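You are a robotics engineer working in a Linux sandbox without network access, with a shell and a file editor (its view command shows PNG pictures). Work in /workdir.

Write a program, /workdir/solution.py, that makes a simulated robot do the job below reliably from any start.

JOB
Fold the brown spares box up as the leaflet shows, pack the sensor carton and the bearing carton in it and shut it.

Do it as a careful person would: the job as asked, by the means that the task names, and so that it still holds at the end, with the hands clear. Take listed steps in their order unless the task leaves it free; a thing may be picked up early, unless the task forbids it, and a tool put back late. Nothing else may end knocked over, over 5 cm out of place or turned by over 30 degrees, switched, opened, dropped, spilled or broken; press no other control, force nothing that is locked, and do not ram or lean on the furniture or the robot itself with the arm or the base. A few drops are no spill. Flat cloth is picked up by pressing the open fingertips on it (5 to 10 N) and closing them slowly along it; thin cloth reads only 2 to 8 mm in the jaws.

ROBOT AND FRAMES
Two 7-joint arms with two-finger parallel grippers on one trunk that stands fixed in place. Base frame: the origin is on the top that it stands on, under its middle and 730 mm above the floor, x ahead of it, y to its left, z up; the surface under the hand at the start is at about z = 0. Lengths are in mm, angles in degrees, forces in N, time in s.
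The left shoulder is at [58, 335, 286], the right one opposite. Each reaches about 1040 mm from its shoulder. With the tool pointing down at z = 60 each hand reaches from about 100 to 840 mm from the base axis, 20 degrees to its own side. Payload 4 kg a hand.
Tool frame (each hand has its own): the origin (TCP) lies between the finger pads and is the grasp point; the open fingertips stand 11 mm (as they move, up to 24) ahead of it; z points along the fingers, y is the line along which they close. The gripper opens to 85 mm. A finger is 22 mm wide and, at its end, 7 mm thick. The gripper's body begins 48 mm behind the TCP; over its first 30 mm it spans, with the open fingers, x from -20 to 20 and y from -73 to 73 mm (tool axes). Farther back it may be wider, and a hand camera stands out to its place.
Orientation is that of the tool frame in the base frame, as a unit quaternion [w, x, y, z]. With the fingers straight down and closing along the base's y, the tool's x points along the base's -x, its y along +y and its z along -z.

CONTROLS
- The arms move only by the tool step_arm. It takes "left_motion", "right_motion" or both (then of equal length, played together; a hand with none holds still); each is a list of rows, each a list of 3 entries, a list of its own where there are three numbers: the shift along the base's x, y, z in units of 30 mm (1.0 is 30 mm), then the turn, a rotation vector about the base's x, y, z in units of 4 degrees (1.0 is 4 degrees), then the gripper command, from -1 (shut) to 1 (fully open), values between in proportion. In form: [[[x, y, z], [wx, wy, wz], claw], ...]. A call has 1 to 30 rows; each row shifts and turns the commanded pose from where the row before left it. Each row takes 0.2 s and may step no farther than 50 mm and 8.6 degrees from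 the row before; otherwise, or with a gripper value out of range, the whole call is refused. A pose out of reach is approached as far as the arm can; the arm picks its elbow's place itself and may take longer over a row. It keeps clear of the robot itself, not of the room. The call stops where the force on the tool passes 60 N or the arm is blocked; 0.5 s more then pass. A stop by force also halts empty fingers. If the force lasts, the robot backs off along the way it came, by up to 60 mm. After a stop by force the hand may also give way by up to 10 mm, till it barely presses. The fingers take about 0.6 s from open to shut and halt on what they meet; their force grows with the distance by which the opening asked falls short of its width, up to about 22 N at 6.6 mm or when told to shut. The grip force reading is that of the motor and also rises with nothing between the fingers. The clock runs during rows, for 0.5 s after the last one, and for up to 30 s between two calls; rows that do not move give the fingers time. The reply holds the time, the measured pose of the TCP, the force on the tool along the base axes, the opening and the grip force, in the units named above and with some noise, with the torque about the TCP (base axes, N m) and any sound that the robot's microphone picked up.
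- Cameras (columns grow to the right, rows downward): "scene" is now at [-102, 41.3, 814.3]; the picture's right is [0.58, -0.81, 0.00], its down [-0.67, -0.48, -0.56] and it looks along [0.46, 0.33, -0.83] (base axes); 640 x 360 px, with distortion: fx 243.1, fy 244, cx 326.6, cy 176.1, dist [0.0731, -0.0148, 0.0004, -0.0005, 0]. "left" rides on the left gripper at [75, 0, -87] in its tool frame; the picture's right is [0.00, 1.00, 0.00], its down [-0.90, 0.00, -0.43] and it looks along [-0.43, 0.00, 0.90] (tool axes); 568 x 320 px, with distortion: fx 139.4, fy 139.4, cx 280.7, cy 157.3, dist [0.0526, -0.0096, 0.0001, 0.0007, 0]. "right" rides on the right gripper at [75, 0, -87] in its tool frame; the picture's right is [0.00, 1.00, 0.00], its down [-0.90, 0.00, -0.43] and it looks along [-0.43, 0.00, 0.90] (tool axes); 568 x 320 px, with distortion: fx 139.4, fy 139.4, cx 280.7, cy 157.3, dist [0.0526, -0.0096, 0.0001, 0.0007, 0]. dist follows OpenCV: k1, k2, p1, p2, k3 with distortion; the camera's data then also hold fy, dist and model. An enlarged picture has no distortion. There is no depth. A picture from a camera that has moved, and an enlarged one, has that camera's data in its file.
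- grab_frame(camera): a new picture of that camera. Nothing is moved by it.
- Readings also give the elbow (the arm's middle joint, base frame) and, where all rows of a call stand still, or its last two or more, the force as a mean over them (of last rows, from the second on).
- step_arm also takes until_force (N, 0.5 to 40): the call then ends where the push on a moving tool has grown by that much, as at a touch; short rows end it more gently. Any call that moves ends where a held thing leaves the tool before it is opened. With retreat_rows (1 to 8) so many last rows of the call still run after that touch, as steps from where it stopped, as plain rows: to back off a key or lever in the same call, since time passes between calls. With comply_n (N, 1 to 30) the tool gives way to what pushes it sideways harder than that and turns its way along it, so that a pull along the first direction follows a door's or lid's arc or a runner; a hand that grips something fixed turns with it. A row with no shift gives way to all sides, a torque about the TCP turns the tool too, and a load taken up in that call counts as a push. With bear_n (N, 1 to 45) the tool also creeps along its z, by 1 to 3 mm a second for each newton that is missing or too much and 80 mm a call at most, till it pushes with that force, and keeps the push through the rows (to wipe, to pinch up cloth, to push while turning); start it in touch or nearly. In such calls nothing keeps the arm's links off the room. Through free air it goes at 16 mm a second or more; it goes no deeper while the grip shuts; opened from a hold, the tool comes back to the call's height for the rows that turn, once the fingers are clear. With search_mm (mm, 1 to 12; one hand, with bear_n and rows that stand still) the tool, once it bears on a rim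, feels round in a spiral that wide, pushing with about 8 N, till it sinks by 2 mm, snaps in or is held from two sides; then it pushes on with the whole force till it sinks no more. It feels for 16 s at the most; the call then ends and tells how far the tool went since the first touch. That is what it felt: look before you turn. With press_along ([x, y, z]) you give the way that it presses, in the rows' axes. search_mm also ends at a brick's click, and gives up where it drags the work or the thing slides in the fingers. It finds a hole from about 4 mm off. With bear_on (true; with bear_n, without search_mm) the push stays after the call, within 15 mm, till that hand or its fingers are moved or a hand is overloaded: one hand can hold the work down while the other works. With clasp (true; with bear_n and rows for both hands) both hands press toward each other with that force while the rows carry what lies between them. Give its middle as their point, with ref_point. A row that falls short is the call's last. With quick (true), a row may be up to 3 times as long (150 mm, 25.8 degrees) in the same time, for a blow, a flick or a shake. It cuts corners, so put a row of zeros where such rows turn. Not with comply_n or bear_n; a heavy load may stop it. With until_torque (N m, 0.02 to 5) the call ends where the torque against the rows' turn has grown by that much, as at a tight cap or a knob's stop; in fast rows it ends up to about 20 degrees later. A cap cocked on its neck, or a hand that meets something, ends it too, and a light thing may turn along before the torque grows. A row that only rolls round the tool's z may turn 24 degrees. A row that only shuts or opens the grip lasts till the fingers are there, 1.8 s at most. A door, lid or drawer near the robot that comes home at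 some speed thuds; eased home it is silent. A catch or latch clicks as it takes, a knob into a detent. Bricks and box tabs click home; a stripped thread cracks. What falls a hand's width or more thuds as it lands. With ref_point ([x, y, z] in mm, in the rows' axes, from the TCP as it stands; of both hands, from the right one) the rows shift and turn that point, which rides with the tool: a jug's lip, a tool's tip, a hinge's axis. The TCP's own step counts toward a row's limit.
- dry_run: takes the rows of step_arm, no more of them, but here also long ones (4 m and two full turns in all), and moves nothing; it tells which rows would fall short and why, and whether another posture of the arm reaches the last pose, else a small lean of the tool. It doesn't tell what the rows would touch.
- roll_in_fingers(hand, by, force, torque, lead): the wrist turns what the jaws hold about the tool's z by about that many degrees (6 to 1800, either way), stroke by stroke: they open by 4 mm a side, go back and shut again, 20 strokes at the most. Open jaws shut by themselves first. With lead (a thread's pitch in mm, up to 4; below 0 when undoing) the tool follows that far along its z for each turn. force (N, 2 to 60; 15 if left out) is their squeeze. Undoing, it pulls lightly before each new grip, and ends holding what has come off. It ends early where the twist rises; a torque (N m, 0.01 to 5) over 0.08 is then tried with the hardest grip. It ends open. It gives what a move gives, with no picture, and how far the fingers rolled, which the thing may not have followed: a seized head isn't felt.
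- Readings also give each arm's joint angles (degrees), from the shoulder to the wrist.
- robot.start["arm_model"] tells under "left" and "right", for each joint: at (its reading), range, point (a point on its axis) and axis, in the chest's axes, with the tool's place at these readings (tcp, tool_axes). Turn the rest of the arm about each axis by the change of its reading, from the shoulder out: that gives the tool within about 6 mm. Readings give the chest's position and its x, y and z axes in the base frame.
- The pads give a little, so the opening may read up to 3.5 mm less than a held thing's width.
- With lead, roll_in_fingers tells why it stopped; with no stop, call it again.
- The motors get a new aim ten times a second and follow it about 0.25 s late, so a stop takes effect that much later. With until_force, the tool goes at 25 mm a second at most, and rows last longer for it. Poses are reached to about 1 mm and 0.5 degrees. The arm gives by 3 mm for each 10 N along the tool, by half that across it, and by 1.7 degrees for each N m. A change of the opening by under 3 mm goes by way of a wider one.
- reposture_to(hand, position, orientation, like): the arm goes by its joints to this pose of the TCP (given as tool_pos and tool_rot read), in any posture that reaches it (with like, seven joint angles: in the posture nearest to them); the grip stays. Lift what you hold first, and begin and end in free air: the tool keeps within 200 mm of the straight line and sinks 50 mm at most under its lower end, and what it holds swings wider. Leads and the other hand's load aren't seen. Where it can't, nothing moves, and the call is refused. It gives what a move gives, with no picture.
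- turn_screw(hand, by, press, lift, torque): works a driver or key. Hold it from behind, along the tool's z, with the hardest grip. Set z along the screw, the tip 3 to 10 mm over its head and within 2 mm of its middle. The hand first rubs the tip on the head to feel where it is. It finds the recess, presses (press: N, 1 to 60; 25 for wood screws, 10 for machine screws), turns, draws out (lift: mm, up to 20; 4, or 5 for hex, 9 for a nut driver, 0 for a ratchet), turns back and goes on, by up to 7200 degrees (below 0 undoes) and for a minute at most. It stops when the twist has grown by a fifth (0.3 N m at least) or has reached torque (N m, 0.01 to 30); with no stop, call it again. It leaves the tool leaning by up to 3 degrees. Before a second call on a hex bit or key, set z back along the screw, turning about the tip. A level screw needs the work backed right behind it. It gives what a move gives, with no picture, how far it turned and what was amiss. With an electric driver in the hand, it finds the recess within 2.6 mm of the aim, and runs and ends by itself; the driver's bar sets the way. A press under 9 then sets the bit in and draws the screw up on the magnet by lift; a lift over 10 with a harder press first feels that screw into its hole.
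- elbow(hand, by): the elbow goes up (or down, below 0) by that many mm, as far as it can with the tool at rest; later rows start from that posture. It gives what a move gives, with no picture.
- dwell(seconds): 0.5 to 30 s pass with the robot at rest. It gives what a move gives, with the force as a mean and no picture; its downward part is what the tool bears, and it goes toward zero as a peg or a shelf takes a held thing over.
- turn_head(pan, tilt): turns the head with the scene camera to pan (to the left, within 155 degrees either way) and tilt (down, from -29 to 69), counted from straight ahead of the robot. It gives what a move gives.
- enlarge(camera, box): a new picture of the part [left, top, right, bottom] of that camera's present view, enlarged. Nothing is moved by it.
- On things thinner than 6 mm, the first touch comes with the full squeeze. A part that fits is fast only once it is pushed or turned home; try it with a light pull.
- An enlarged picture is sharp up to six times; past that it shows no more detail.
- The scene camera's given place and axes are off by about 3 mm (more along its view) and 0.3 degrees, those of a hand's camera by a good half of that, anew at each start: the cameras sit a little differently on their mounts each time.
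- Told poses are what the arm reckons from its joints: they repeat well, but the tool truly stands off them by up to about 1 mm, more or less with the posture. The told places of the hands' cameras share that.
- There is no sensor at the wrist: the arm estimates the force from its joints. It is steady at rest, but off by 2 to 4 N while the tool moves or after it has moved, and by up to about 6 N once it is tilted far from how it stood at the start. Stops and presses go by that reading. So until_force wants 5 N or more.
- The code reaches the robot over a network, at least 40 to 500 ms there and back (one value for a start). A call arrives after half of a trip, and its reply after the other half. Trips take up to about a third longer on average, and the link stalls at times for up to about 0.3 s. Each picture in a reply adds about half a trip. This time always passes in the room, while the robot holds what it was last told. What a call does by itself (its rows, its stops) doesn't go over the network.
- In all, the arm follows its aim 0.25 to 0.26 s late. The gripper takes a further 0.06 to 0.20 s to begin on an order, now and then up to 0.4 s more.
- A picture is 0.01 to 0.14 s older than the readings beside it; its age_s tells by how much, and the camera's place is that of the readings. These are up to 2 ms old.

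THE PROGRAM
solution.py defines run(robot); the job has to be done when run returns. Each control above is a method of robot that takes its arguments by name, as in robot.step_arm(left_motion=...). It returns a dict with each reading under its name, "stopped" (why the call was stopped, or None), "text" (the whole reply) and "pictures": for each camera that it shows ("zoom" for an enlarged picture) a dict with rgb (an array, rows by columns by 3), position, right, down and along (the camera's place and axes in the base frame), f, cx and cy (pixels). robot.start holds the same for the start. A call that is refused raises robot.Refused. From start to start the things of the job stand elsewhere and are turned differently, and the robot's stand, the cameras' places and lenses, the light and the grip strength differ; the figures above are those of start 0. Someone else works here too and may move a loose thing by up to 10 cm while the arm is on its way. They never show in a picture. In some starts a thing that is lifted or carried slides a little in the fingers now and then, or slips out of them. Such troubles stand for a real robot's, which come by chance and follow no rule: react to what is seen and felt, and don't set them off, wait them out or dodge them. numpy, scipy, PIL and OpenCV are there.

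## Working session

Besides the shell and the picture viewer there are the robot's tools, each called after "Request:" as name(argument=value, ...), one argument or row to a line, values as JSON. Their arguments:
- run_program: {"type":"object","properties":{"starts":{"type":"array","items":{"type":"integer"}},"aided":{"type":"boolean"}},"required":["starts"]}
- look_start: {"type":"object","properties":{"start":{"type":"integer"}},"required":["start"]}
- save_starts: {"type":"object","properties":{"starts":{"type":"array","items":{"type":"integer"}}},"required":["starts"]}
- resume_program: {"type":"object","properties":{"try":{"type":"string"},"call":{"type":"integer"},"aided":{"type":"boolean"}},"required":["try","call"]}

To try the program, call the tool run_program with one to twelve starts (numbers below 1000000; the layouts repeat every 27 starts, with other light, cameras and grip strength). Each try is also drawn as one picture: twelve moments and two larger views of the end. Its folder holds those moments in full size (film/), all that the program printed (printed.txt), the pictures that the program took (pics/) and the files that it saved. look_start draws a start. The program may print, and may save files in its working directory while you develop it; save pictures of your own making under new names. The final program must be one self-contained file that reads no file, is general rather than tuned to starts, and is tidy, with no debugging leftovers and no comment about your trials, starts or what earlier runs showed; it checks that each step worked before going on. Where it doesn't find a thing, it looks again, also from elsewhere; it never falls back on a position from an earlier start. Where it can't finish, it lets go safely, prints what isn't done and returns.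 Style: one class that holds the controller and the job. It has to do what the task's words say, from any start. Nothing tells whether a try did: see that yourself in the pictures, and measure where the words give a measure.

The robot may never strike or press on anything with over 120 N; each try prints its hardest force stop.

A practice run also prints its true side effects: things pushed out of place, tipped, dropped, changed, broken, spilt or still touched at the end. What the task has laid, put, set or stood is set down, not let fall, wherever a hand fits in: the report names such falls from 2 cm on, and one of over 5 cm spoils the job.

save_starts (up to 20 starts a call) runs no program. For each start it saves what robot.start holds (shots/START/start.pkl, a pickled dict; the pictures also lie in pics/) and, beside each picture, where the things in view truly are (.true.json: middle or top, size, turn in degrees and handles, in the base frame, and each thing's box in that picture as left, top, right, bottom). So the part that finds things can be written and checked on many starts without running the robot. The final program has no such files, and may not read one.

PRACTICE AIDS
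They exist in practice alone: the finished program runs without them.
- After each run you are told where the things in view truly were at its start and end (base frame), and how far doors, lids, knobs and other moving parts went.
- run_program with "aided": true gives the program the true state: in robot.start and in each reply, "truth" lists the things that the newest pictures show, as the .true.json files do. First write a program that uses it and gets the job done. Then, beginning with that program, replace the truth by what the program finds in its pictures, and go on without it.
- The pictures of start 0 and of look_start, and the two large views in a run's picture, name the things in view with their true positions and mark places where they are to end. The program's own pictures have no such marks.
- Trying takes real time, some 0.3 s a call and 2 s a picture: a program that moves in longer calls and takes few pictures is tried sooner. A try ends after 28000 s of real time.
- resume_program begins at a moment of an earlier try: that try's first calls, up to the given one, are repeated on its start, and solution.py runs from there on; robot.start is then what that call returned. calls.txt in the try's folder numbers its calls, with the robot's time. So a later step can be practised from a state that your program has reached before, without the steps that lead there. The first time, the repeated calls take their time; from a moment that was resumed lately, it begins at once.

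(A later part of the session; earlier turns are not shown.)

Request:
run_program(
  starts=[0,4,6,7,18,19,23,25],
  aided=true,
)

```text
start 0: the program ran to its end; ended at 81 s after 37 calls; force stops 0; side effects: none; picture: runs/037_start0/film.png
truly, at the start (base frame, mm): brown spares box middle [349.0, 406.0, 2.0], turned 110.0 degrees; sensor carton middle [360.0, 631.0, 10.0], turned 164.0 degrees; brown spares box inside top [347.0, 406.0, 3.0], turned 110.0 degrees; bearing carton middle [250.0, 593.0, 10.0], turned -62.0 degrees; brown spares box right front ear middle [398.0, 541.0, 2.0], turned to -0.0 degrees (shut 90.0, open 0.0); orange t-shirt middle [265.0, -102.0, 13.0], its own corners (two of the hem, then the upper outer ends) [[434.0, 63.0, 16.0], [442.0, -277.0, 8.0], [223.0, -230.0, 1.0], [125.0, 86.0, 5.0]], the middle of its top edge [162.0, -194.0, 2.0], 55% lying open; brown spares box right side middle [311.0, 510.0, 2.0], turned to 0.0 degrees (shut 90.0, open 0.0); brown spares box wall top middle [459.0, 446.0, 2.0], turned to -0.0 degrees (shut 90.0, open 0.0); brown spares box inner wall middle [484.0, 455.0, 2.0], turned to -0.0 degrees (shut 90.0, open 0.0); brown spares box front wall middle [434.0, 437.0, 2.0], turned to -0.0 degrees (shut 90.0, open 0.0); brown spares box right back ear middle [227.0, 479.0, 2.0], turned to 0.0 degrees (shut 90.0, open 0.0); brown spares box left back ear middle [302.0, 272.0, 2.0], turned to 0.0 degrees (shut 90.0, open 0.0); brown spares box left side middle [387.0, 303.0, 2.0], turned to 0.0 degrees (shut 90.0, open 0.0); brown spares box left lid wing middle [216.0, 252.0, 2.0], turned to 0.0 degrees (shut 90.0, open 0.0); brown spares box back wall middle [264.0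, 375.0, 2.0], turned to -0.0 degrees (shut 90.0, open 0.0); blue plug middle [199.0, 785.0, 6.0], turned -90.0 degrees
truly, at the end (base frame, mm): brown spares box middle [356.0, 256.0, 2.0], turned 90.0 degrees; sensor carton middle [360.0, 631.0, 10.0], turned 164.0 degrees; brown spares box inside top [354.0, 256.0, 3.0], turned 90.0 degrees; bearing carton middle [250.0, 593.0, 10.0], turned -62.0 degrees; brown spares box right back ear middle [266.0, 366.0, 2.0], turned to 0.6 degrees (shut 90.0, open 0.0); brown spares box back wall middle [266.0, 256.0, 2.0], turned to 0.0 degrees (shut 90.0, open 0.0); brown spares box front wall middle [446.0, 256.0, 2.0], turned to 0.1 degrees (shut 90.0, open 0.0); brown spares box left side middle [355.0, 146.0, 2.0], turned to -0.0 degrees (shut 90.0, open 0.0); brown spares box wall top middle [473.0, 256.0, 2.0], turned to -0.0 degrees (shut 90.0, open 0.0); brown spares box right side middle [356.0, 366.0, 2.0], turned to -0.0 degrees (shut 90.0, open 0.0); brown spares box right lid wing middle [178.0, 356.0, 2.0], turned to 0.0 degrees (shut 90.0, open 0.0); brown spares box left back ear middle [266.0, 146.0, 2.0], turned to 0.3 degrees (shut 90.0, open 0.0); brown spares box left front ear middle [448.0, 146.0, 2.0], turned to 0.4 degrees (shut 90.0, open 0.0); brown spares box inner wall middle [499.0, 256.0, 2.0], turned to -0.0 degrees (shut 90.0, open 0.0); brown spares box lid middle [181.0, 257.0, 2.0], turned to -0.0 degrees (shut 90.0, open 0.0); brown spares box right front ear middle [449.0, 366.0, 2.0], turned to 0.2 degrees (shut 90.0, open 0.0)
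truly, parts that move: brown spares box right front ear turns from 90 (shut) to 0 (open) degrees: -0 at the start, -0 to 0.2 on the way, 0.2 at the end; brown spares box right side turns from 90 (shut) to 0 (open) degrees: 0 at the start, 0 to 0.1 on the way, -0 at the end; brown spares box wall top turns from 90 (shut) to 0 (open) degrees: -0 at the start, -0 to -0 on the way, -0 at the end; brown spares box inner wall turns from 90 (shut) to 0 (open) degrees: -0 at the start, -0 to -0 on the way, -0 at the end; brown spares box front wall turns from 90 (shut) to 0 (open) degrees: -0 at the start, -0 to 0.1 on the way, 0.1 at the end; brown spares box right back ear turns from 90 (shut) to 0 (open) degrees: 0 at the start, 0 to 0.6 on the way, 0.6 at the end; brown spares box left back ear turns from 90 (shut) to 0 (open) degrees: 0 at the start, 0 to 0.3 on the way, 0.3 at the end; brown spares box left side turns from 90 (shut) to 0 (open) degrees: 0 at the start, -0.1 to 0 on the way, -0 at the end
Stopped: the right hand could not get to its place. Not done: lay the blank straight, fold the sides up, fold the front ears in, roll the front wall in, fold the back ears in, crease the wings and the flap, raise the back wall, pack the sensor carton, pack the bearing carton, shut the lid.
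END 80.8  @[355.8 256.2  90. ] t0

start 4: the program ran to its end; ended at 712 s after 336 calls; force stops 0; side effects: none; picture: runs/037_start4/film.png
truly, at the start (base frame, mm): brown spares box middle [266.0, 344.0, 2.0], turned 97.0 degrees; sensor carton middle [407.0, 539.0, 10.0], turned 15.0 degrees; brown spares box inside top [265.0, 344.0, 3.0], turned 97.0 degrees; bearing carton middle [196.0, 549.0, 10.0], turned -25.0 degrees; yellow plug middle [204.0, 745.0, 6.0], turned -90.0 degrees; blue plug middle [249.0, 735.0, 6.0], turned -90.0 degrees; grey plug middle [159.0, 732.0, 6.0], turned 90.0 degrees; green plug middle [114.0, 741.0, 6.0], turned -90.0 degrees; brown spares box left front ear middle [372.0, 247.0, 2.0], turned to -0.0 degrees (shut 90.0, open 0.0); brown spares box left side middle [281.0, 235.0, 2.0], turned to 0.0 degrees (shut 90.0, open 0.0); orange t-shirt middle [315.0, -152.0, 13.0], its own corners (two of the hem, then the upper outer ends) [[484.0, 13.0, 16.0], [492.0, -327.0, 8.0], [273.0, -280.0, 1.0], [175.0, 36.0, 5.0]], the middle of its top edge [212.0, -244.0, 2.0], 55% lying open; brown spares box left back ear middle [192.0, 224.0, 2.0], turned to 0.0 degrees (shut 90.0, open 0.0); wiring chart middle [-145.0, 935.0, 133.0], turned 90.0 degrees; brown spares box right side middle [252.0, 453.0, 2.0], turned to 0.0 degrees (shut 90.0, open 0.0); brown spares box front wall middle [356.0, 356.0, 2.0], turned to -0.0 degrees (shut 90.0, open 0.0); brown spares box wall top middle [383.0, 359.0, 2.0], turned to -0.0 degrees (shut 90.0, open 0.0)
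truly, at the end (base frame, mm): brown spares box middle [390.0, 260.0, 2.0], turned 105.0 degrees; sensor carton middle [412.0, 263.0, 13.0], turned -75.0 degrees; brown spares box inside top [388.0, 259.0, 3.0], turned 105.0 degrees; bearing carton middle [362.0, 250.0, 13.0], turned -75.0 degrees; brown spares box right lid wing middle [365.0, 334.0, 30.0], turned to 101.1 degrees (shut 90.0, open 0.0); brown spares box right back ear middle [313.0, 301.0, 25.0], turned to 89.4 degrees (shut 90.0, open 0.0); brown spares box right side middle [367.0, 343.0, 25.0], turned to 90.4 degrees (shut 90.0, open 0.0); brown spares box lid middle [383.0, 258.0, 48.0], turned to 93.5 degrees (shut 90.0, open 0.0); brown spares box back wall middle [325.0, 242.0, 25.0], turned to 87.4 degrees (shut 90.0, open 0.0); brown spares box left lid wing middle [407.0, 181.0, 30.0], turned to 96.9 degrees (shut 90.0, open 0.0); brown spares box left side middle [413.0, 176.0, 25.0], turned to 89.4 degrees (shut 90.0, open 0.0); brown spares box wall top middle [451.0, 276.0, 49.0], turned to 83.1 degrees (shut 90.0, open 0.0); brown spares box left back ear middle [345.0, 185.0, 25.0], turned to 89.4 degrees (shut 90.0, open 0.0); brown spares box inner wall middle [448.0, 275.0, 26.0], turned to 96.0 degrees (shut 90.0, open 0.0); brown spares box front wall middle [454.0, 277.0, 25.0], turned to 89.4 degrees (shut 90.0, open 0.0); orange t-shirt middle [315.0, -152.0, 13.0], its own corners (two of the hem, then the upper outer ends) [[484.0, 13.0, 16.0], [492.0, -327.0, 8.0], [273.0, -280.0, 1.0], [175.0, 36.0, 5.0]], the middle of its top edge [212.0, -244.0, 2.0], 55% lying open
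truly, parts that move: brown spares box left front ear turns from 90 (shut) to 0 (open) degrees: -0 at the start, -73.8 to 142.6 on the way, 89.6 at the end; brown spares box left side turns from 90 (shut) to 0 (open) degrees: 0 at the start, 0 to 159.3 on the way, 89.4 at the end; brown spares box left back ear turns from 90 (shut) to 0 (open) degrees: 0 at the start, -73.7 to 142.9 on the way, 89.4 at the end; brown spares box right side turns from 90 (shut) to 0 (open) degrees: 0 at the start, 0 to 159.8 on the way, 90.4 at the end; brown spares box front wall turns from 90 (shut) to 0 (open) degrees: -0 at the start, -0 to 90.7 on the way, 89.4 at the end; brown spares box wall top turns from 90 (shut) to 0 (open) degrees: -0 at the start, -0.1 to 98.6 on the way, 83.1 at the end; brown spares box right front ear turns from 90 (shut) to 0 (open) degrees: -0 at the start, -75.4 to 139.8 on the way, 89.6 at the end; brown spares box inner wall turns from 90 (shut) to 0 (open) degrees: 0 at the start, -0.2 to 108.7 on the way, 96 at the end
The box is folded, packed and shut.
END 711.9 FW=89 WT=83 IW=96 BW=87 LID=94 FLA=86 LS=90 LFE=90 LBE=89 LW=101 RS=89 RFE=90 RBE=89 RW=97 @[390.  259.6 105.3] t0

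start 6: the program ran to its end; ended at 83 s after 38 calls; force stops 0; side effects: none; picture: runs/037_start6/film.png
truly, at the start (base frame, mm): brown spares box middle [238.0, 401.0, 2.0], turned 69.0 degrees; sensor carton middle [311.0, 572.0, 10.0], turned 21.0 degrees; brown spares box inside top [236.0, 402.0, 3.0], turned 69.0 degrees; bearing carton middle [225.0, 608.0, 10.0], turned -111.0 degrees; orange t-shirt middle [265.0, -102.0, 13.0], its own corners (two of the hem, then the upper outer ends) [[434.0, 64.0, 16.0], [442.0, -277.0, 8.0], [223.0, -230.0, 1.0], [125.0, 86.0, 5.0]], the middle of its top edge [162.0, -194.0, 2.0], 55% lying open; blue plug middle [199.0, 785.0, 6.0], turned -90.0 degrees; brown spares box right lid wing middle [107.0, 558.0, 2.0], turned to 0.0 degrees (shut 90.0, open 0.0); brown spares box right back ear middle [193.0, 536.0, 2.0], turned to 0.0 degrees (shut 90.0, open 0.0); grey plug middle [109.0, 782.0, 6.0], turned 90.0 degrees; yellow plug middle [154.0, 795.0, 6.0], turned -90.0 degrees; green plug middle [64.0, 791.0, 6.0], turned -90.0 degrees; brown spares box left front ear middle [285.0, 265.0, 2.0], turned to -0.0 degrees (shut 90.0, open 0.0); brown spares box right side middle [277.0, 504.0, 2.0], turned to 0.0 degrees (shut 90.0, open 0.0); brown spares box lid middle [74.0, 464.0, 2.0], turned to -0.0 degrees (shut 90.0, open 0.0); brown spares box back wall middle [154.0, 433.0, 2.0], turned to -0.0 degrees (shut 90.0, open 0.0); brown spares box lid flap middle [-1.0, 493.0, 2.0], turned to 0.0 degrees (shut 90.0, open 0.0)
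truly, at the end (base frame, mm): brown spares box middle [349.0, 258.0, 2.0], turned 90.0 degrees; sensor carton middle [311.0, 572.0, 10.0], turned 21.0 degrees; brown spares box inside top [347.0, 258.0, 3.0], turned 90.0 degrees; bearing carton middle [225.0, 608.0, 10.0], turned -111.0 degrees; brown spares box front wall middle [439.0, 258.0, 2.0], turned to 0.1 degrees (shut 90.0, open 0.0); brown spares box right back ear middle [259.0, 368.0, 2.0], turned to 0.4 degrees (shut 90.0, open 0.0); brown spares box back wall middle [259.0, 258.0, 2.0], turned to 0.0 degrees (shut 90.0, open 0.0); brown spares box left side middle [349.0, 148.0, 2.0], turned to 0.0 degrees (shut 90.0, open 0.0); brown spares box wall top middle [466.0, 258.0, 2.0], turned to -0.0 degrees (shut 90.0, open 0.0); brown spares box right side middle [349.0, 368.0, 2.0], turned to -0.0 degrees (shut 90.0, open 0.0); brown spares box right lid wing middle [171.0, 357.0, 2.0], turned to 0.0 degrees (shut 90.0, open 0.0); brown spares box left front ear middle [441.0, 148.0, 2.0], turned to 0.2 degrees (shut 90.0, open 0.0); brown spares box inner wall middle [493.0, 258.0, 2.0], turned to -0.0 degrees (shut 90.0, open 0.0); brown spares box left back ear middle [259.0, 148.0, 2.0], turned to 0.3 degrees (shut 90.0, open 0.0); brown spares box right front ear middle [441.0, 368.0, 2.0], turned to 0.2 degrees (shut 90.0, open 0.0); brown spares box lid middle [174.0, 258.0, 2.0], turned to -0.0 degrees (shut 90.0, open 0.0)
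truly, parts that move: brown spares box right lid wing turns from 90 (shut) to 0 (open) degrees: 0 at the start, 0 to 0 on the way, 0 at the end; brown spares box right back ear turns from 90 (shut) to 0 (open) degrees: 0 at the start, 0 to 0.4 on the way, 0.4 at the end; brown spares box left front ear turns from 90 (shut) to 0 (open) degrees: -0 at the start, -0 to 0.2 on the way, 0.2 at the end; brown spares box right side turns from 90 (shut) to 0 (open) degrees: 0 at the start, 0 to 0 on the way, -0 at the end; brown spares box lid turns from 90 (shut) to 0 (open) degrees: -0 at the start, -0 to -0 on the way, -0 at the end; brown spares box back wall turns from 90 (shut) to 0 (open) degrees: -0 at the start, -0 to -0 on the way, 0 at the end; brown spares box lid flap turns from 90 (shut) to 0 (open) degrees: 0 at the start, 0 to 0 on the way, -0 at the end; brown spares box right front ear turns from 90 (shut) to 0 (open) degrees: -0 at the start, -0 to 0.2 on the way, 0.2 at the end
Stopped: the right hand could not get to its place. Not done: lay the blank straight, fold the sides up, fold the front ears in, roll the front wall in, fold the back ears in, crease the wings and the flap, raise the back wall, pack the sensor carton, pack the bearing carton, shut the lid.
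END 82.6  @[349.  257.8  90. ] t0

start 7: the program ran to its end; ended at 138 s after 72 calls; force stops 0; side effects: none; picture: runs/037_start7/film.png
truly, at the start (base frame, mm): brown spares box middle [224.0, 334.0, 2.0], turned -123.0 degrees; sensor carton middle [122.0, 617.0, 10.0], turned 106.0 degrees; brown spares box inside top [226.0, 333.0, 3.0], turned -123.0 degrees; bearing carton middle [314.0, 647.0, 10.0], turned -158.0 degrees; green plug middle [64.0, 791.0, 6.0], turned -90.0 degrees; grey plug middle [109.0, 782.0, 6.0], turned 90.0 degrees; yellow plug middle [154.0, 795.0, 6.0], turned -90.0 degrees; blue plug middle [199.0, 785.0, 6.0], turned -90.0 degrees; brown spares box right lid wing middle [320.0, 154.0, 2.0], turned to 0.0 degrees (shut 90.0, open 0.0); orange t-shirt middle [265.0, -102.0, 13.0], its own corners (two of the hem, then the upper outer ends) [[434.0, 64.0, 16.0], [442.0, -277.0, 8.0], [223.0, -230.0, 1.0], [125.0, 86.0, 5.0]], the middle of its top edge [162.0, -194.0, 2.0], 55% lying open; brown spares box lid flap middle [440.0, 195.0, 2.0], turned to 0.0 degrees (shut 90.0, open 0.0); brown spares box lid middle [372.0, 239.0, 2.0], turned to -0.0 degrees (shut 90.0, open 0.0); brown spares box right back ear middle [240.0, 193.0, 2.0], turned to 0.0 degrees (shut 90.0, open 0.0); wiring chart middle [-195.0, 985.0, 133.0], turned 90.0 degrees; brown spares box back wall middle [300.0, 285.0, 2.0], turned to -0.0 degrees (shut 90.0, open 0.0); brown spares box left lid wing middle [428.0, 321.0, 2.0], turned to 0.0 degrees (shut 90.0, open 0.0)
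truly, at the end (base frame, mm): brown spares box middle [354.0, 257.0, 2.0], turned 89.0 degrees; sensor carton middle [122.0, 617.0, 10.0], turned 106.0 degrees; brown spares box inside top [352.0, 257.0, 3.0], turned 89.0 degrees; bearing carton middle [314.0, 647.0, 10.0], turned -158.0 degrees; brown spares box right back ear middle [266.0, 369.0, 2.0], turned to 1.3 degrees (shut 90.0, open 0.0); brown spares box front wall middle [444.0, 256.0, 2.0], turned to 0.0 degrees (shut 90.0, open 0.0); brown spares box back wall middle [263.0, 259.0, 2.0], turned to -0.0 degrees (shut 90.0, open 0.0); brown spares box left side middle [352.0, 147.0, 2.0], turned to -0.0 degrees (shut 90.0, open 0.0); brown spares box right side middle [355.0, 367.0, 2.0], turned to -0.0 degrees (shut 90.0, open 0.0); brown spares box wall top middle [471.0, 255.0, 2.0], turned to 0.9 degrees (shut 90.0, open 0.0); brown spares box right lid wing middle [177.0, 360.0, 2.0], turned to 0.5 degrees (shut 90.0, open 0.0); brown spares box left front ear middle [444.0, 145.0, 2.0], turned to 0.6 degrees (shut 90.0, open 0.0); brown spares box left back ear middle [262.0, 149.0, 2.0], turned to 0.9 degrees (shut 90.0, open 0.0); brown spares box inner wall middle [497.0, 255.0, 2.0], turned to -0.0 degrees (shut 90.0, open 0.0); brown spares box lid middle [178.0, 260.0, 2.0], turned to 0.0 degrees (shut 90.0, open 0.0); brown spares box right front ear middle [448.0, 366.0, 2.0], turned to 0.3 degrees (shut 90.0, open 0.0)
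truly, parts that move: brown spares box right lid wing turns from 90 (shut) to 0 (open) degrees: 0 at the start, 0 to 0.5 on the way, 0.5 at the end; brown spares box lid flap turns from 90 (shut) to 0 (open) degrees: 0 at the start, 0 to 0 on the way, -0 at the end; brown spares box lid turns from 90 (shut) to 0 (open) degrees: -0 at the start, -0 to 0.1 on the way, 0 at the end; brown spares box right back ear turns from 90 (shut) to 0 (open) degrees: 0 at the start, 0 to 1.3 on the way, 1.3 at the end; brown spares box back wall turns from 90 (shut) to 0 (open) degrees: -0 at the start, -0 to -0 on the way, -0 at the end; brown spares box left lid wing turns from 90 (shut) to 0 (open) degrees: 0 at the start, 0 to 0.5 on the way, 0.5 at the end; brown spares box left side turns from 90 (shut) to 0 (open) degrees: 0 at the start, 0 to 0.3 on the way, -0 at the end; brown spares box left back ear turns from 90 (shut) to 0 (open) degrees: 0 at the start, 0 to 0.9 on the way, 0.9 at the end
Stopped: the right hand could not get to its place. Not done: lay the blank straight, fold the sides up, fold the front ears in, roll the front wall in, fold the back ears in, crease the wings and the flap, raise the back wall, pack the sensor carton, pack the bearing carton, shut the lid.
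END 138.1  @[353.6 257.2  89. ] t0

start 18: the program ran to its end; ended at 172 s after 86 calls; force stops 0; side effects: none; picture: runs/037_start18/film.png
truly, at the start (base frame, mm): brown spares box middle [233.0, 321.0, 2.0], turned -140.0 degrees; sensor carton middle [351.0, 516.0, 10.0], turned -11.0 degrees; brown spares box inside top [234.0, 319.0, 3.0], turned -140.0 degrees; bearing carton middle [177.0, 593.0, 10.0], turned 30.0 degrees; green plug middle [64.0, 791.0, 6.0], turned -90.0 degrees; grey plug middle [109.0, 782.0, 6.0], turned 90.0 degrees; yellow plug middle [154.0, 795.0, 6.0], turned -90.0 degrees; blue plug middle [199.0, 785.0, 6.0], turned -90.0 degrees; brown spares box lid flap middle [398.0, 126.0, 2.0], turned to 0.0 degrees (shut 90.0, open 0.0); orange t-shirt middle [265.0, -102.0, 13.0], its own corners (two of the hem, then the upper outer ends) [[434.0, 63.0, 16.0], [442.0, -277.0, 8.0], [223.0, -230.0, 1.0], [125.0, 86.0, 5.0]], the middle of its top edge [162.0, -194.0, 2.0], 55% lying open; brown spares box right lid wing middle [272.0, 121.0, 2.0], turned to 0.0 degrees (shut 90.0, open 0.0); wiring chart middle [-194.0, 985.0, 133.0], turned 90.0 degrees; brown spares box lid middle [346.0, 187.0, 2.0], turned to -0.0 degrees (shut 90.0, open 0.0); brown spares box right back ear middle [207.0, 181.0, 2.0], turned to 0.0 degrees (shut 90.0, open 0.0); brown spares box left lid wing middle [424.0, 249.0, 2.0], turned to 0.0 degrees (shut 90.0, open 0.0); brown spares box back wall middle [291.0, 252.0, 2.0], turned to -0.0 degrees (shut 90.0, open 0.0)
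truly, at the end (base frame, mm): brown spares box middle [353.0, 252.0, 2.0], turned 90.0 degrees; sensor carton middle [420.0, 518.0, 10.0], turned 25.0 degrees; brown spares box inside top [351.0, 252.0, 3.0], turned 90.0 degrees; bearing carton middle [177.0, 593.0, 10.0], turned 30.0 degrees; brown spares box right back ear middle [264.0, 362.0, 2.0], turned to 1.4 degrees (shut 90.0, open 0.0); brown spares box front wall middle [443.0, 252.0, 2.0], turned to 0.2 degrees (shut 90.0, open 0.0); brown spares box back wall middle [263.0, 253.0, 2.0], turned to 0.0 degrees (shut 90.0, open 0.0); brown spares box left side middle [353.0, 142.0, 2.0], turned to -0.0 degrees (shut 90.0, open 0.0); brown spares box wall top middle [470.0, 251.0, 2.0], turned to 0.8 degrees (shut 90.0, open 0.0); brown spares box right side middle [354.0, 362.0, 2.0], turned to 0.0 degrees (shut 90.0, open 0.0); brown spares box right lid wing middle [175.0, 352.0, 2.0], turned to 0.1 degrees (shut 90.0, open 0.0); brown spares box left front ear middle [445.0, 142.0, 2.0], turned to 1.3 degrees (shut 90.0, open 0.0); brown spares box left back ear middle [263.0, 143.0, 2.0], turned to 1.3 degrees (shut 90.0, open 0.0); brown spares box inner wall middle [497.0, 251.0, 2.0], turned to 0.0 degrees (shut 90.0, open 0.0); brown spares box lid middle [178.0, 253.0, 2.0], turned to -0.0 degrees (shut 90.0, open 0.0); brown spares box right front ear middle [446.0, 362.0, 2.0], turned to 1.2 degrees (shut 90.0, open 0.0)
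truly, parts that move: brown spares box lid flap turns from 90 (shut) to 0 (open) degrees: 0 at the start, 0 to 0 on the way, -0 at the end; brown spares box right lid wing turns from 90 (shut) to 0 (open) degrees: 0 at the start, 0 to 0.1 on the way, 0.1 at the end; brown spares box lid turns from 90 (shut) to 0 (open) degrees: -0 at the start, -0 to 0.1 on the way, -0 at the end; brown spares box right back ear turns from 90 (shut) to 0 (open) degrees: 0 at the start, 0 to 1.4 on the way, 1.4 at the end; brown spares box left lid wing turns from 90 (shut) to 0 (open) degrees: 0 at the start, 0 to 0.4 on the way, 0.3 at the end; brown spares box back wall turns from 90 (shut) to 0 (open) degrees: -0 at the start, -0 to -0 on the way, 0 at the end; brown spares box left front ear turns from 90 (shut) to 0 (open) degrees: -0 at the start, -0 to 1.3 on the way, 1.3 at the end; brown spares box left side turns from 90 (shut) to 0 (open) degrees: 0 at the start, -0.1 to 0.1 on the way, -0 at the end
Stopped: the right hand could not get to its place. Not done: lay the blank straight, fold the sides up, fold the front ears in, roll the front wall in, fold the back ears in, crease the wings and the flap, raise the back wall, pack the sensor carton, pack the bearing carton, shut the lid.
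END 172.1  @[353.4 252.2  89.8] t0

start 19: the program ran to its end; ended at 67 s after 30 calls; force stops 1, the hardest at 64 N; side effects: none; picture: runs/037_start19/film.png
truly, at the start (base frame, mm): brown spares box middle [216.0, 183.0, 2.0], turned 103.0 degrees; sensor carton middle [346.0, 400.0, 10.0], turned -75.0 degrees; brown spares box inside top [214.0, 182.0, 3.0], turned 103.0 degrees; bearing carton middle [209.0, 412.0, 10.0], turned -56.0 degrees; brown spares box left front ear middle [331.0, 97.0, 2.0], turned to -0.0 degrees (shut 90.0, open 0.0); blue plug middle [199.0, 585.0, 6.0], turned -90.0 degrees; brown spares box left side middle [241.0, 75.0, 2.0], turned to 0.0 degrees (shut 90.0, open 0.0); brown spares box wall top middle [330.0, 209.0, 2.0], turned to -0.0 degrees (shut 90.0, open 0.0); brown spares box inner wall middle [355.0, 216.0, 2.0], turned to 0.0 degrees (shut 90.0, open 0.0); brown spares box front wall middle [303.0, 203.0, 2.0], turned to -0.0 degrees (shut 90.0, open 0.0); yellow plug middle [154.0, 595.0, 6.0], turned -90.0 degrees; brown spares box left back ear middle [153.0, 55.0, 2.0], turned to 0.0 degrees (shut 90.0, open 0.0); grey plug middle [109.0, 582.0, 6.0], turned 90.0 degrees; brown spares box right front ear middle [280.0, 311.0, 2.0], turned to -0.0 degrees (shut 90.0, open 0.0); brown spares box back wall middle [128.0, 162.0, 2.0], turned to -0.0 degrees (shut 90.0, open 0.0)
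truly, at the end (base frame, mm): brown spares box middle [346.0, 196.0, 2.0], turned 88.0 degrees; sensor carton middle [346.0, 400.0, 10.0], turned -75.0 degrees; brown spares box inside top [344.0, 196.0, 3.0], turned 88.0 degrees; bearing carton middle [209.0, 412.0, 10.0], turned -56.0 degrees; brown spares box front wall middle [436.0, 192.0, 2.0], turned to 0.1 degrees (shut 90.0, open 0.0); brown spares box right back ear middle [260.0, 309.0, 2.0], turned to 0.6 degrees (shut 90.0, open 0.0); brown spares box wall top middle [463.0, 192.0, 2.0], turned to -0.0 degrees (shut 90.0, open 0.0); brown spares box back wall middle [256.0, 199.0, 2.0], turned to -0.0 degrees (shut 90.0, open 0.0); brown spares box right side middle [350.0, 306.0, 2.0], turned to -0.0 degrees (shut 90.0, open 0.0); brown spares box left side middle [342.0, 85.0, 2.0], turned to -0.0 degrees (shut 90.0, open 0.0); brown spares box inner wall middle [490.0, 191.0, 2.0], turned to -0.0 degrees (shut 90.0, open 0.0); brown spares box right front ear middle [442.0, 302.0, 2.0], turned to 0.2 degrees (shut 90.0, open 0.0); brown spares box left front ear middle [435.0, 82.0, 2.0], turned to 1.3 degrees (shut 90.0, open 0.0); brown spares box right lid wing middle [171.0, 301.0, 2.0], turned to 0.1 degrees (shut 90.0, open 0.0); brown spares box left back ear middle [253.0, 89.0, 2.0], turned to 1.4 degrees (shut 90.0, open 0.0); brown spares box lid middle [171.0, 202.0, 2.0], turned to 0.0 degrees (shut 90.0, open 0.0)
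truly, parts that move: brown spares box left front ear turns from 90 (shut) to 0 (open) degrees: -0 at the start, -0 to 1.3 on the way, 1.3 at the end; brown spares box left side turns from 90 (shut) to 0 (open) degrees: 0 at the start, 0 to 0 on the way, -0 at the end; brown spares box wall top turns from 90 (shut) to 0 (open) degrees: -0 at the start, -0 to -0 on the way, -0 at the end; brown spares box inner wall turns from 90 (shut) to 0 (open) degrees: 0 at the start, 0 to 0 on the way, -0 at the end; brown spares box front wall turns from 90 (shut) to 0 (open) degrees: -0 at the start, -0 to 0.1 on the way, 0.1 at the end; brown spares box left back ear turns from 90 (shut) to 0 (open) degrees: 0 at the start, 0 to 1.4 on the way, 1.4 at the end; brown spares box right front ear turns from 90 (shut) to 0 (open) degrees: -0 at the start, -0 to 0.2 on the way, 0.2 at the end; brown spares box back wall turns from 90 (shut) to 0 (open) degrees: -0 at the start, -0 to -0 on the way, -0 at the end
Stopped: the right hand could not get to its place. Not done: lay the blank straight, fold the sides up, fold the front ears in, roll the front wall in, fold the back ears in, crease the wings and the flap, raise the back wall, pack the sensor carton, pack the bearing carton, shut the lid.
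END 66.8  @[346.  195.6  88. ] t0

start 23: the program ran to its end; ended at 73 s after 37 calls; force stops 0; side effects: none; picture: runs/037_start23/film.png
truly, at the start (base frame, mm): brown spares box middle [308.0, 391.0, 2.0], turned 118.0 degrees; sensor carton middle [215.0, 590.0, 10.0], turned 35.0 degrees; brown spares box inside top [306.0, 390.0, 3.0], turned 118.0 degrees; bearing carton middle [78.0, 609.0, 10.0], turned 136.0 degrees; orange t-shirt middle [265.0, -102.0, 13.0], its own corners (two of the hem, then the upper outer ends) [[434.0, 63.0, 16.0], [442.0, -277.0, 8.0], [223.0, -230.0, 1.0], [125.0, 86.0, 5.0]], the middle of its top edge [162.0, -194.0, 2.0], 55% lying open; brown spares box left back ear middle [280.0, 252.0, 2.0], turned to 0.0 degrees (shut 90.0, open 0.0); grey plug middle [109.0, 782.0, 6.0], turned 90.0 degrees; green plug middle [64.0, 791.0, 6.0], turned -90.0 degrees; brown spares box left lid wing middle [196.0, 220.0, 2.0], turned to 0.0 degrees (shut 90.0, open 0.0); brown spares box left side middle [359.0, 293.0, 2.0], turned to 0.0 degrees (shut 90.0, open 0.0); yellow plug middle [154.0, 795.0, 6.0], turned -90.0 degrees; blue plug middle [199.0, 785.0, 6.0], turned -90.0 degrees; box leaflet middle [-143.0, 449.0, 133.0], turned 92.0 degrees; brown spares box left front ear middle [441.0, 336.0, 2.0], turned to -0.0 degrees (shut 90.0, open 0.0); brown spares box right back ear middle [177.0, 446.0, 2.0], turned to 0.0 degrees (shut 90.0, open 0.0); brown spares box right side middle [256.0, 488.0, 2.0], turned to 0.0 degrees (shut 90.0, open 0.0)
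truly, at the end (base frame, mm): brown spares box middle [349.0, 259.0, 2.0], turned 90.0 degrees; sensor carton middle [215.0, 590.0, 10.0], turned 35.0 degrees; brown spares box inside top [348.0, 259.0, 3.0], turned 90.0 degrees; bearing carton middle [78.0, 609.0, 10.0], turned 136.0 degrees; brown spares box front wall middle [440.0, 259.0, 2.0], turned to 0.0 degrees (shut 90.0, open 0.0); brown spares box right back ear middle [260.0, 369.0, 2.0], turned to 0.6 degrees (shut 90.0, open 0.0); brown spares box back wall middle [259.0, 259.0, 2.0], turned to 0.0 degrees (shut 90.0, open 0.0); brown spares box left side middle [350.0, 149.0, 2.0], turned to -0.0 degrees (shut 90.0, open 0.0); brown spares box wall top middle [467.0, 259.0, 2.0], turned to -0.0 degrees (shut 90.0, open 0.0); brown spares box right side middle [349.0, 369.0, 2.0], turned to 0.0 degrees (shut 90.0, open 0.0); brown spares box right lid wing middle [171.0, 358.0, 2.0], turned to 0.1 degrees (shut 90.0, open 0.0); brown spares box left front ear middle [442.0, 149.0, 2.0], turned to 0.6 degrees (shut 90.0, open 0.0); brown spares box left back ear middle [260.0, 149.0, 2.0], turned to 0.7 degrees (shut 90.0, open 0.0); brown spares box inner wall middle [493.0, 259.0, 2.0], turned to -0.0 degrees (shut 90.0, open 0.0); brown spares box right front ear middle [442.0, 369.0, 2.0], turned to 0.2 degrees (shut 90.0, open 0.0); brown spares box lid middle [174.0, 259.0, 2.0], turned to -0.0 degrees (shut 90.0, open 0.0)
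truly, parts that move: brown spares box left back ear turns from 90 (shut) to 0 (open) degrees: 0 at the start, 0 to 0.7 on the way, 0.7 at the end; brown spares box left lid wing turns from 90 (shut) to 0 (open) degrees: 0 at the start, 0 to 0 on the way, 0 at the end; brown spares box left side turns from 90 (shut) to 0 (open) degrees: 0 at the start, 0 to 0 on the way, -0 at the end; brown spares box left front ear turns from 90 (shut) to 0 (open) degrees: -0 at the start, -0 to 0.6 on the way, 0.6 at the end; brown spares box right back ear turns from 90 (shut) to 0 (open) degrees: 0 at the start, 0 to 0.6 on the way, 0.6 at the end; brown spares box right side turns from 90 (shut) to 0 (open) degrees: 0 at the start, 0 to 0.1 on the way, 0 at the end; brown spares box right front ear turns from 90 (shut) to 0 (open) degrees: -0 at the start, -0 to 0.2 on the way, 0.2 at the end; brown spares box front wall turns from 90 (shut) to 0 (open) degrees: -0 at the start, -0 to -0 on the way, 0 at the end
Stopped: the right hand could not get to its place. Not done: lay the blank straight, fold the sides up, fold the front ears in, roll the front wall in, fold the back ears in, crease the wings and the flap, raise the back wall, pack the sensor carton, pack the bearing carton, shut the lid.
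END 73.2  @[349.2 258.8  90. ] t0

start 25: the program ran to its end; ended at 90 s after 44 calls; force stops 0; side effects: none; picture: runs/037_start25/film.png
truly, at the start (base frame, mm): brown spares box middle [233.0, 223.0, 2.0], turned 139.0 degrees; sensor carton middle [359.0, 444.0, 10.0], turned 22.0 degrees; brown spares box inside top [232.0, 222.0, 3.0], turned 139.0 degrees; bearing carton middle [361.0, 539.0, 10.0], turned -98.0 degrees; brown spares box left side middle [316.0, 151.0, 2.0], turned to -0.0 degrees (shut 90.0, open 0.0); brown spares box left back ear middle [258.0, 83.0, 2.0], turned to -0.0 degrees (shut 90.0, open 0.0); brown spares box left front ear middle [377.0, 221.0, 2.0], turned to -0.0 degrees (shut 90.0, open 0.0); brown spares box left lid wing middle [192.0, 23.0, 3.0], turned to 0.0 degrees (shut 90.0, open 0.0); brown spares box back wall middle [174.0, 155.0, 2.0], turned to 0.4 degrees (shut 90.0, open 0.0); brown spares box front wall middle [292.0, 292.0, 2.0], turned to -0.0 degrees (shut 90.0, open 0.0); brown spares box inner wall middle [327.0, 332.0, 2.0], turned to 0.0 degrees (shut 90.0, open 0.0); brown spares box lid middle [119.0, 90.0, 3.0], turned to 0.3 degrees (shut 90.0, open 0.0); brown spares box wall top middle [309.0, 312.0, 2.0], turned to 0.0 degrees (shut 90.0, open 0.0); orange t-shirt middle [265.0, -202.0, 13.0], its own corners (two of the hem, then the upper outer ends) [[434.0, -37.0, 15.0], [442.0, -377.0, 8.0], [223.0, -330.0, 1.0], [125.0, -13.0, 7.0]], the middle of its top edge [162.0, -294.0, 2.0], 55% lying open; brown spares box right front ear middle [210.0, 365.0, 2.0], turned to 0.0 degrees (shut 90.0, open 0.0); brown spares box lid flap middle [66.0, 29.0, 4.0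], turned to -0.0 degrees (shut 90.0, open 0.0)
truly, at the end (base frame, mm): brown spares box middle [349.0, 242.0, 2.0], turned 90.0 degrees; sensor carton middle [359.0, 444.0, 10.0], turned 22.0 degrees; brown spares box inside top [347.0, 242.0, 3.0], turned 90.0 degrees; bearing carton middle [361.0, 539.0, 10.0], turned -98.0 degrees; brown spares box right back ear middle [259.0, 352.0, 2.0], turned to 0.6 degrees (shut 90.0, open 0.0); brown spares box front wall middle [439.0, 242.0, 2.0], turned to 0.1 degrees (shut 90.0, open 0.0); brown spares box back wall middle [258.0, 242.0, 2.0], turned to 0.0 degrees (shut 90.0, open 0.0); brown spares box left side middle [349.0, 132.0, 2.0], turned to -0.0 degrees (shut 90.0, open 0.0); brown spares box wall top middle [466.0, 242.0, 2.0], turned to 0.1 degrees (shut 90.0, open 0.0); brown spares box right lid wing middle [171.0, 341.0, 2.0], turned to 0.0 degrees (shut 90.0, open 0.0); brown spares box right side middle [349.0, 352.0, 2.0], turned to 0.0 degrees (shut 90.0, open 0.0); brown spares box left front ear middle [441.0, 132.0, 2.0], turned to 1.3 degrees (shut 90.0, open 0.0); brown spares box lid middle [173.0, 242.0, 2.0], turned to -0.0 degrees (shut 90.0, open 0.0); brown spares box inner wall middle [492.0, 242.0, 2.0], turned to 0.0 degrees (shut 90.0, open 0.0); brown spares box left back ear middle [259.0, 132.0, 2.0], turned to 1.3 degrees (shut 90.0, open 0.0); brown spares box right front ear middle [441.0, 352.0, 2.0], turned to 0.2 degrees (shut 90.0, open 0.0)
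truly, parts that move: brown spares box left side turns from 90 (shut) to 0 (open) degrees: -0 at the start, -0 to 0.1 on the way, -0 at the end; brown spares box left back ear turns from 90 (shut) to 0 (open) degrees: -0 at the start, -0 to 1.4 on the way, 1.3 at the end; brown spares box left front ear turns from 90 (shut) to 0 (open) degrees: -0 at the start, -0 to 1.3 on the way, 1.3 at the end; brown spares box left lid wing turns from 90 (shut) to 0 (open) degrees: 0 at the start, 0 to 0 on the way, 0 at the end; brown spares box back wall turns from 90 (shut) to 0 (open) degrees: 0.4 at the start, 0 to 0.5 on the way, 0 at the end; brown spares box front wall turns from 90 (shut) to 0 (open) degrees: -0 at the start, -0 to 0.1 on the way, 0.1 at the end; brown spares box inner wall turns from 90 (shut) to 0 (open) degrees: 0 at the start, 0 to 0 on the way, 0 at the end; brown spares box lid turns from 90 (shut) to 0 (open) degrees: 0.3 at the start, -0 to 0.3 on the way, -0 at the end
Stopped: the right hand could not get to its place. Not done: lay the blank straight, fold the sides up, fold the front ears in, roll the front wall in, fold the back ears in, crease the wings and the flap, raise the back wall, pack the sensor carton, pack the bearing carton, shut the lid.
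END 90.2  @[348.8 241.8  90. ] t0
```

```bash
cd /workdir; for s in 0 19; do grep ">>" runs/037_start$s/log.txt | cut -c1-420; tail -2 runs/037_start$s/calls.txt; done; echo; for s in 0 4 6 7 18 19 23 25; do echo "== $s"; grep -E "table edge|RESCUE|FAILED|moved.*carton" runs/037_start$s/log.txt | sed 's/shirt.*//' | cut -c1-110 | head -3; grep -c "drag \." runs/037_start$s/log.txt; tail -1 runs/037_start$s/log.txt | cut -c1-110; done
```

```text
  35   77s    >> ['stopped in row 10 (left hand): the arm was blocked (hand on the other arm); the commanded pose is now the measured one']
36 79.0 s step_arm
37 80.8 s step_arm
  28   63s    >> ['stopped in row 9 (right hand): the force on the tool passed its limit at 64 N (the readings are from after the stop) (hand on the other arm); the commanded pose is now th']
29 65.1 s step_arm
30 66.8 s step_arm

== 0
   4    5s    table edge 458.0 cartons err [array([-2.3,  1.6]), array([-1.4,  1.3])] 
  11   24s    table edge 458.0 cartons err [array([-2. ,  1.5]), array([-0.9,  1.4])] 
  18   34s    table edge 458.0 cartons err [array([-1.8,  1.7]), array([-0.8,  1.5])] 
2
  37   81s offsets {'left': array([ 2. , -1.5,  1.8]), 'right': array([0., 0., 0.]), 'scene': array([0., 0., 0
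== 4
   4    6s    table edge 510.0 cartons err [array([-3.3,  0.3]), array([-162.6,  201.9])] 
  11   24s    table edge 510.0 cartons err [array([-3.6,  0.3]), array([ 0.2, -1.4])] 
  93  203s    RESCUE {'LFE': 84}
1
 336  712s offsets {'left': array([ 1.4, -2.2, -0. ]), 'right': array([-1.7,  1.1,  0.8]), 'scene': array([0.,
== 6
   4    5s    table edge 460.0 cartons err [array([ 2.5, -0.3]), array([ 6.8, -1. ])] 
  12   26s    table edge 460.0 cartons err [array([ 2.3, -0.3]), array([ 6.3, -0.9])] 
  19   36s    table edge 460.0 cartons err [array([ 2.2, -0.5]), array([ 6.2, -1.2])] 
2
  38   83s offsets {'left': array([ 1.4,  1.8, -5.7]), 'right': array([0., 0., 0.]), 'scene': array([0., 0., 0
== 7
   4    5s    table edge 458.0 cartons err [array([17.9, -5. ]), array([-1. , -2.1])] 
  11   21s    table edge 458.0 cartons err [array([17.9, -4.9]), array([-0.8, -1.7])] 
  18   33s    table edge 458.0 cartons err [array([18., -5.]), array([-0.5, -2.2])] 
7
  72  138s offsets {'left': array([ 0.5, -1.6,  0.1]), 'right': array([0., 0., 0.]), 'scene': array([0., 0., 0
== 18
   4    5s    table edge 458.0 cartons err [array([-1.1, -1.9]), array([  38.9, -402.6])] 
  11   22s    table edge 458.0 cartons err [array([-1.4, -1.9]), array([ 1.3, -3.1])] 
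  14   32s    moved sensor carton [351.0, 516.0, 10.0] [369.0, 519.0, 10.0] ['run', 'lay_blank']
9
  86  172s offsets {'left': array([0., 0., 0.]), 'right': array([0., 0., 0.]), 'scene': array([0., 0., 0.])}
== 19
   4    5s    table edge 460.0 cartons err [array([0.7, 1.3]), array([3.9, 1.9])] 
  11   22s    table edge 460.0 cartons err [array([0.8, 1.2]), array([4.2, 1.6])] 
1
  30   67s offsets {'left': array([ 0. ,  0.6, -1.4]), 'right': array([0., 0., 0.]), 'scene': array([0., 0., 0
== 23
   4    5s    table edge 462.0 cartons err [array([ 2.4, -3.4]), array([ 6.3, -5.1])] 
  11   21s    table edge 462.0 cartons err [array([ 2.4, -3.5]), array([ 5. , -5.1])] 
  18   31s    table edge 462.0 cartons err [array([ 2.5, -3.6]), array([ 5.4, -5. ])] 
2
  37   73s offsets {'left': array([-1.8,  0.5,  4.8]), 'right': array([0., 0., 0.]), 'scene': array([0., 0., 0
== 25
   4    5s    table edge 460.0 cartons err [array([0.2, 0.9]), array([ 0.4, -0.4])] 
  11   21s    table edge 460.0 cartons err [array([-0. ,  0.7]), array([ 0.1, -0.7])] 
  18   36s    table edge 460.0 cartons err [array([0.2, 0.8]), array([ 0.3, -0.7])] 
3
  44   90s offsets {'left': array([-0.5,  0.6,  0.2]), 'right': array([0., 0., 0.]), 'scene': array([0., 0., 0
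```

```bash
cd /workdir && grep -vE "^ *[0-9]+ +[0-9]+s (hold|best_place|fold |square|pinch)" runs/037_start4/log.txt | sed -E 's/l:F\[[^]]*\] w[0-9.]+ r:F\[[^]]*\] w[0-9.]+//; s/\| .*@/@/' | cut -c1-130 | awk '/fit/ && !/\{/ {c++; if (c%4) next} {print}' | head -90
```

```text
   4    6s    table edge 510.0 cartons err [array([-3.3,  0.3]), array([-162.6,  201.9])] shirt [[492.0, -327.0], [484.0, 13.0], [
   7   21s    moved brown spares box [266.0, 344.0, 2.0] [390.0, 253.0, 2.0] ['run', 'lay_blank']
   7   21s drag . -> None  @[390.4 252.6  87.8] t0
  11   24s    table edge 510.0 cartons err [array([-3.6,  0.3]), array([ 0.2, -1.4])] shirt [[492.0, -327.0], [484.0, 13.0], [181.
  23   54s    fit left err [-1.5  1.3 -0.1] share 0.80  @[390.8 251.6  88. ] t0
  23   54s calibrate left -> None  @[390.8 251.6  88. ] t0
  31   70s calibrate right -> None  @[390.8 251.6  88. ] t0
  42   89s bite left . . 48 . -> 1.8554080965110273  @[392.  253.   88.1] t0
  49  108s sweep left . . 48 . 170 -> None  @[392.6 253.4  87.8] t0
  51  110s    fit left err [-2.8  1.4 -0.3] share 0.79 {'LS': 94, 'LFE': -43, 'LBE': -43} @[392.6 253.4  87.8] t0
  54  115s    fit right err [-1.2  0.3 -0.2] share 0.97  @[392.6 253.4  87.8] t0
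  63  132s bite right . . 48 . -> -0.3438007718443288  @[393.  253.6  88. ] t0
  70  151s sweep right . . 48 . 170 -> None  @[393.4 254.4  87.8] t0
  72  153s    fit right err [-0.9 -0.  -0.1] share 0.97 {'RS': 94, 'RFE': -43, 'RBE': -43} @[393.4 254.4  87.8] t0
  78  171s    fit right err [-1.3 -0.1 -0.3] share 0.98 {'RFE': 84} @[393.6 254.4  87.8] t0
  78  171s fold_ear right front 8 . -> None  @[393.6 254.4  87.8] t0
  93  203s    fit left err [-2.1  1.3 -0.1] share 0.81 {'LFE': 0} @[395.4 257.4  87.8] t0
  93  203s    RESCUE {'LFE': 84}
  93  203s fold_ear left front 8 . -> None  @[395.4 257.4  87.8] t0
  97  212s    fit left err [-2.1  0.7 -0. ] share 0.83  @[395.6 258.   87.6] t0
 114  244s    >> ['stopped in row 3 (left hand): the held thing left the tool; the commanded pose is now the measured one']
 116  246s roll_front -> None  @[395.8 262.4  87.2] t0
 130  266s    >> ['heard: click, click']
 131  266s lock_front -> True  @[399.2 263.4  86.8] t0
 133  268s    fit left err [-2.7  2.5 -0.2] share 0.98 {'FW': 89.5, 'WT': 86, 'IW': 94} @[399.2 263.4  86.8] t0
 141  282s    moved brown spares box [397.0, 263.0, 2.0] [400.0, 248.0, 2.0] ['run', 'fold_back_ears']
 143  283s    fit right err [-0.6  0.5 -0.2] share 0.99  @[400.6 247.6  91.9] t0
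 143  283s slide_to . -> None  @[400.6 247.6  91.9] t0
 157  310s    fit right err [-0.7  0.8 -0.4] share 0.99 {'RBE': 84} @[400.8 247.4  92. ] t0
 157  310s fold_ear right back 14 . -> None  @[400.8 247.4  92. ] t0
 164  320s    fit left err [-2.6  2.1 -0.1] share 0.99  @[401.4 248.8  91.7] t0
 170  336s    fit left err [-2.5  2.3 -0.4] share 0.99 {'LBE': 84} @[402.2 250.   91.9] t0
 170  336s fold_ear left back 14 . -> None  @[402.2 250.   91.9] t0
 182  358s bite left . . 40 . -> 0.848227858692141  @[402.4 250.2  92.1] t0
 189  378s sweep left . . 40 . 177 -> None  @[402.4 250.4  92.1] t0
 191  380s    fit left err [-2.5  1.9 -0.1] share 0.99 {'LW': 101} @[402.4 250.4  92.1] t0
 198  390s    fit right err [-1.   0.5 -0.2] share 0.99  @[402.4 250.4  92.2] t0
 203  403s bite right . . 40 . -> 0.612514926528263  @[402.  250.4  92. ] t0
 210  422s sweep right . . 40 . 177 -> None  @[402.2 250.4  92. ] t0
 212  425s    fit right err [-0.7  0.8 -0.5] share 0.98 {'RW': 101} @[402.2 250.4  92. ] t0
 228  458s bite right . . 39 . -> -1.0013152320647691  @[402.6 250.6  92.2] t0
 234  474s sweep right . . 39 . 115 -> None  @[402.6 250.6  92.2] t0
 236  478s    fit right err [-0.3  1.  -0.4] share 0.96 {'FLA': 61} @[402.6 250.6  92.2] t0
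 241  484s    fit left err [-3.3  2.  -0.3] share 0.99  @[402.6 251.4  92.2] t0
 244  491s    moved brown spares box [401.0, 251.0, 2.0] [384.0, 259.0, 2.0] ['run', 'raise_back_wall']
 246  492s slide_to . -> None  @[384.4 258.6 105.1] t0
 253  512s lift_lid -> None  @[384.2 258.4 105.1] t0
 255  516s    fit right err [-0.2  1.  -0.4] share 0.95 {'BW': 15} @[384.  258.4 105.3] t0
 262  546s    fit right err [-0.3  1.9  0.6] share 0.85 {'BW': 53} @[384.  258.4 105.3] t0
 262  546s    RESCUE {'BW': 45}
 264  553s raise_back_wall -> None  @[384.4 258.4 105.1] t0
 269  559s    carton sensor carton err [-1.1 -1.3] -0.4 true [407.0, 539.0, 10.0] 0 in box [265.  -94.9  10. ]
 274  568s pick sensor carton . -> True  @[384.4 258.4 105.1] t0
 278  580s    >> ["stopped in row 10 (left hand): the force on the tool changed by as much as was asked; the commanded pose now li
 280  583s put sensor carton -> None  @[384.4 258.4 105.1] t0
 285  592s    carton sensor carton err [-1.5 -1.7] -0.4 true [406.0, 262.0, 13.0] 0 in box [ -2.2 -21.8  13. ]
 287  597s    fit left err [-2.1  2.3 -0.6] share 0.98  @[384.4 258.4 105.1] t0
 290  601s    carton bearing carton err [-0.9 -1.5] -0.2 true [196.0, 549.0, 10.0] 0 in box [329.7 106.2  10. ]
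 295  609s pick bearing carton . -> True  @[384.4 258.4 105.1] t0
 299  619s    >> ["stopped in row 10 (left hand): the force on the tool changed by as much as was asked; the commanded pose now li
 301  623s put bearing carton -> None  @[384.4 258.6 105.1] t0
 306  632s    carton bearing carton err [-1.6 -1.4] -0.3 true [357.0, 249.0, 13.0] 0 in box [-2.1 29.  13. ]
 320  670s lower_lid -> None  @[384.2 258.6 105.1] t0
 331  699s tuck_flap -> None  @[390.  259.6 105.3] t0
 334  704s    fit right err [ 0.1  0.3 -0.5] share 0.98 {'BW': 89, 'LID': 92, 'FLA': 90, 'LW': 90, 'RW': 90} @[390.  259.6 105.3] 
 336  712s    fit left err [-3.4  2.4 -0.4] share 0.88  @[390.  259.6 105.3] t0
 336  712s shut -> None  @[390.  259.6 105.3] t0
 336  712s offsets {'left': array([ 1.4, -2.2, -0. ]), 'right': array([-1.7,  1.1,  0.8]), 'scene': array([0., 0., 0.])}
```

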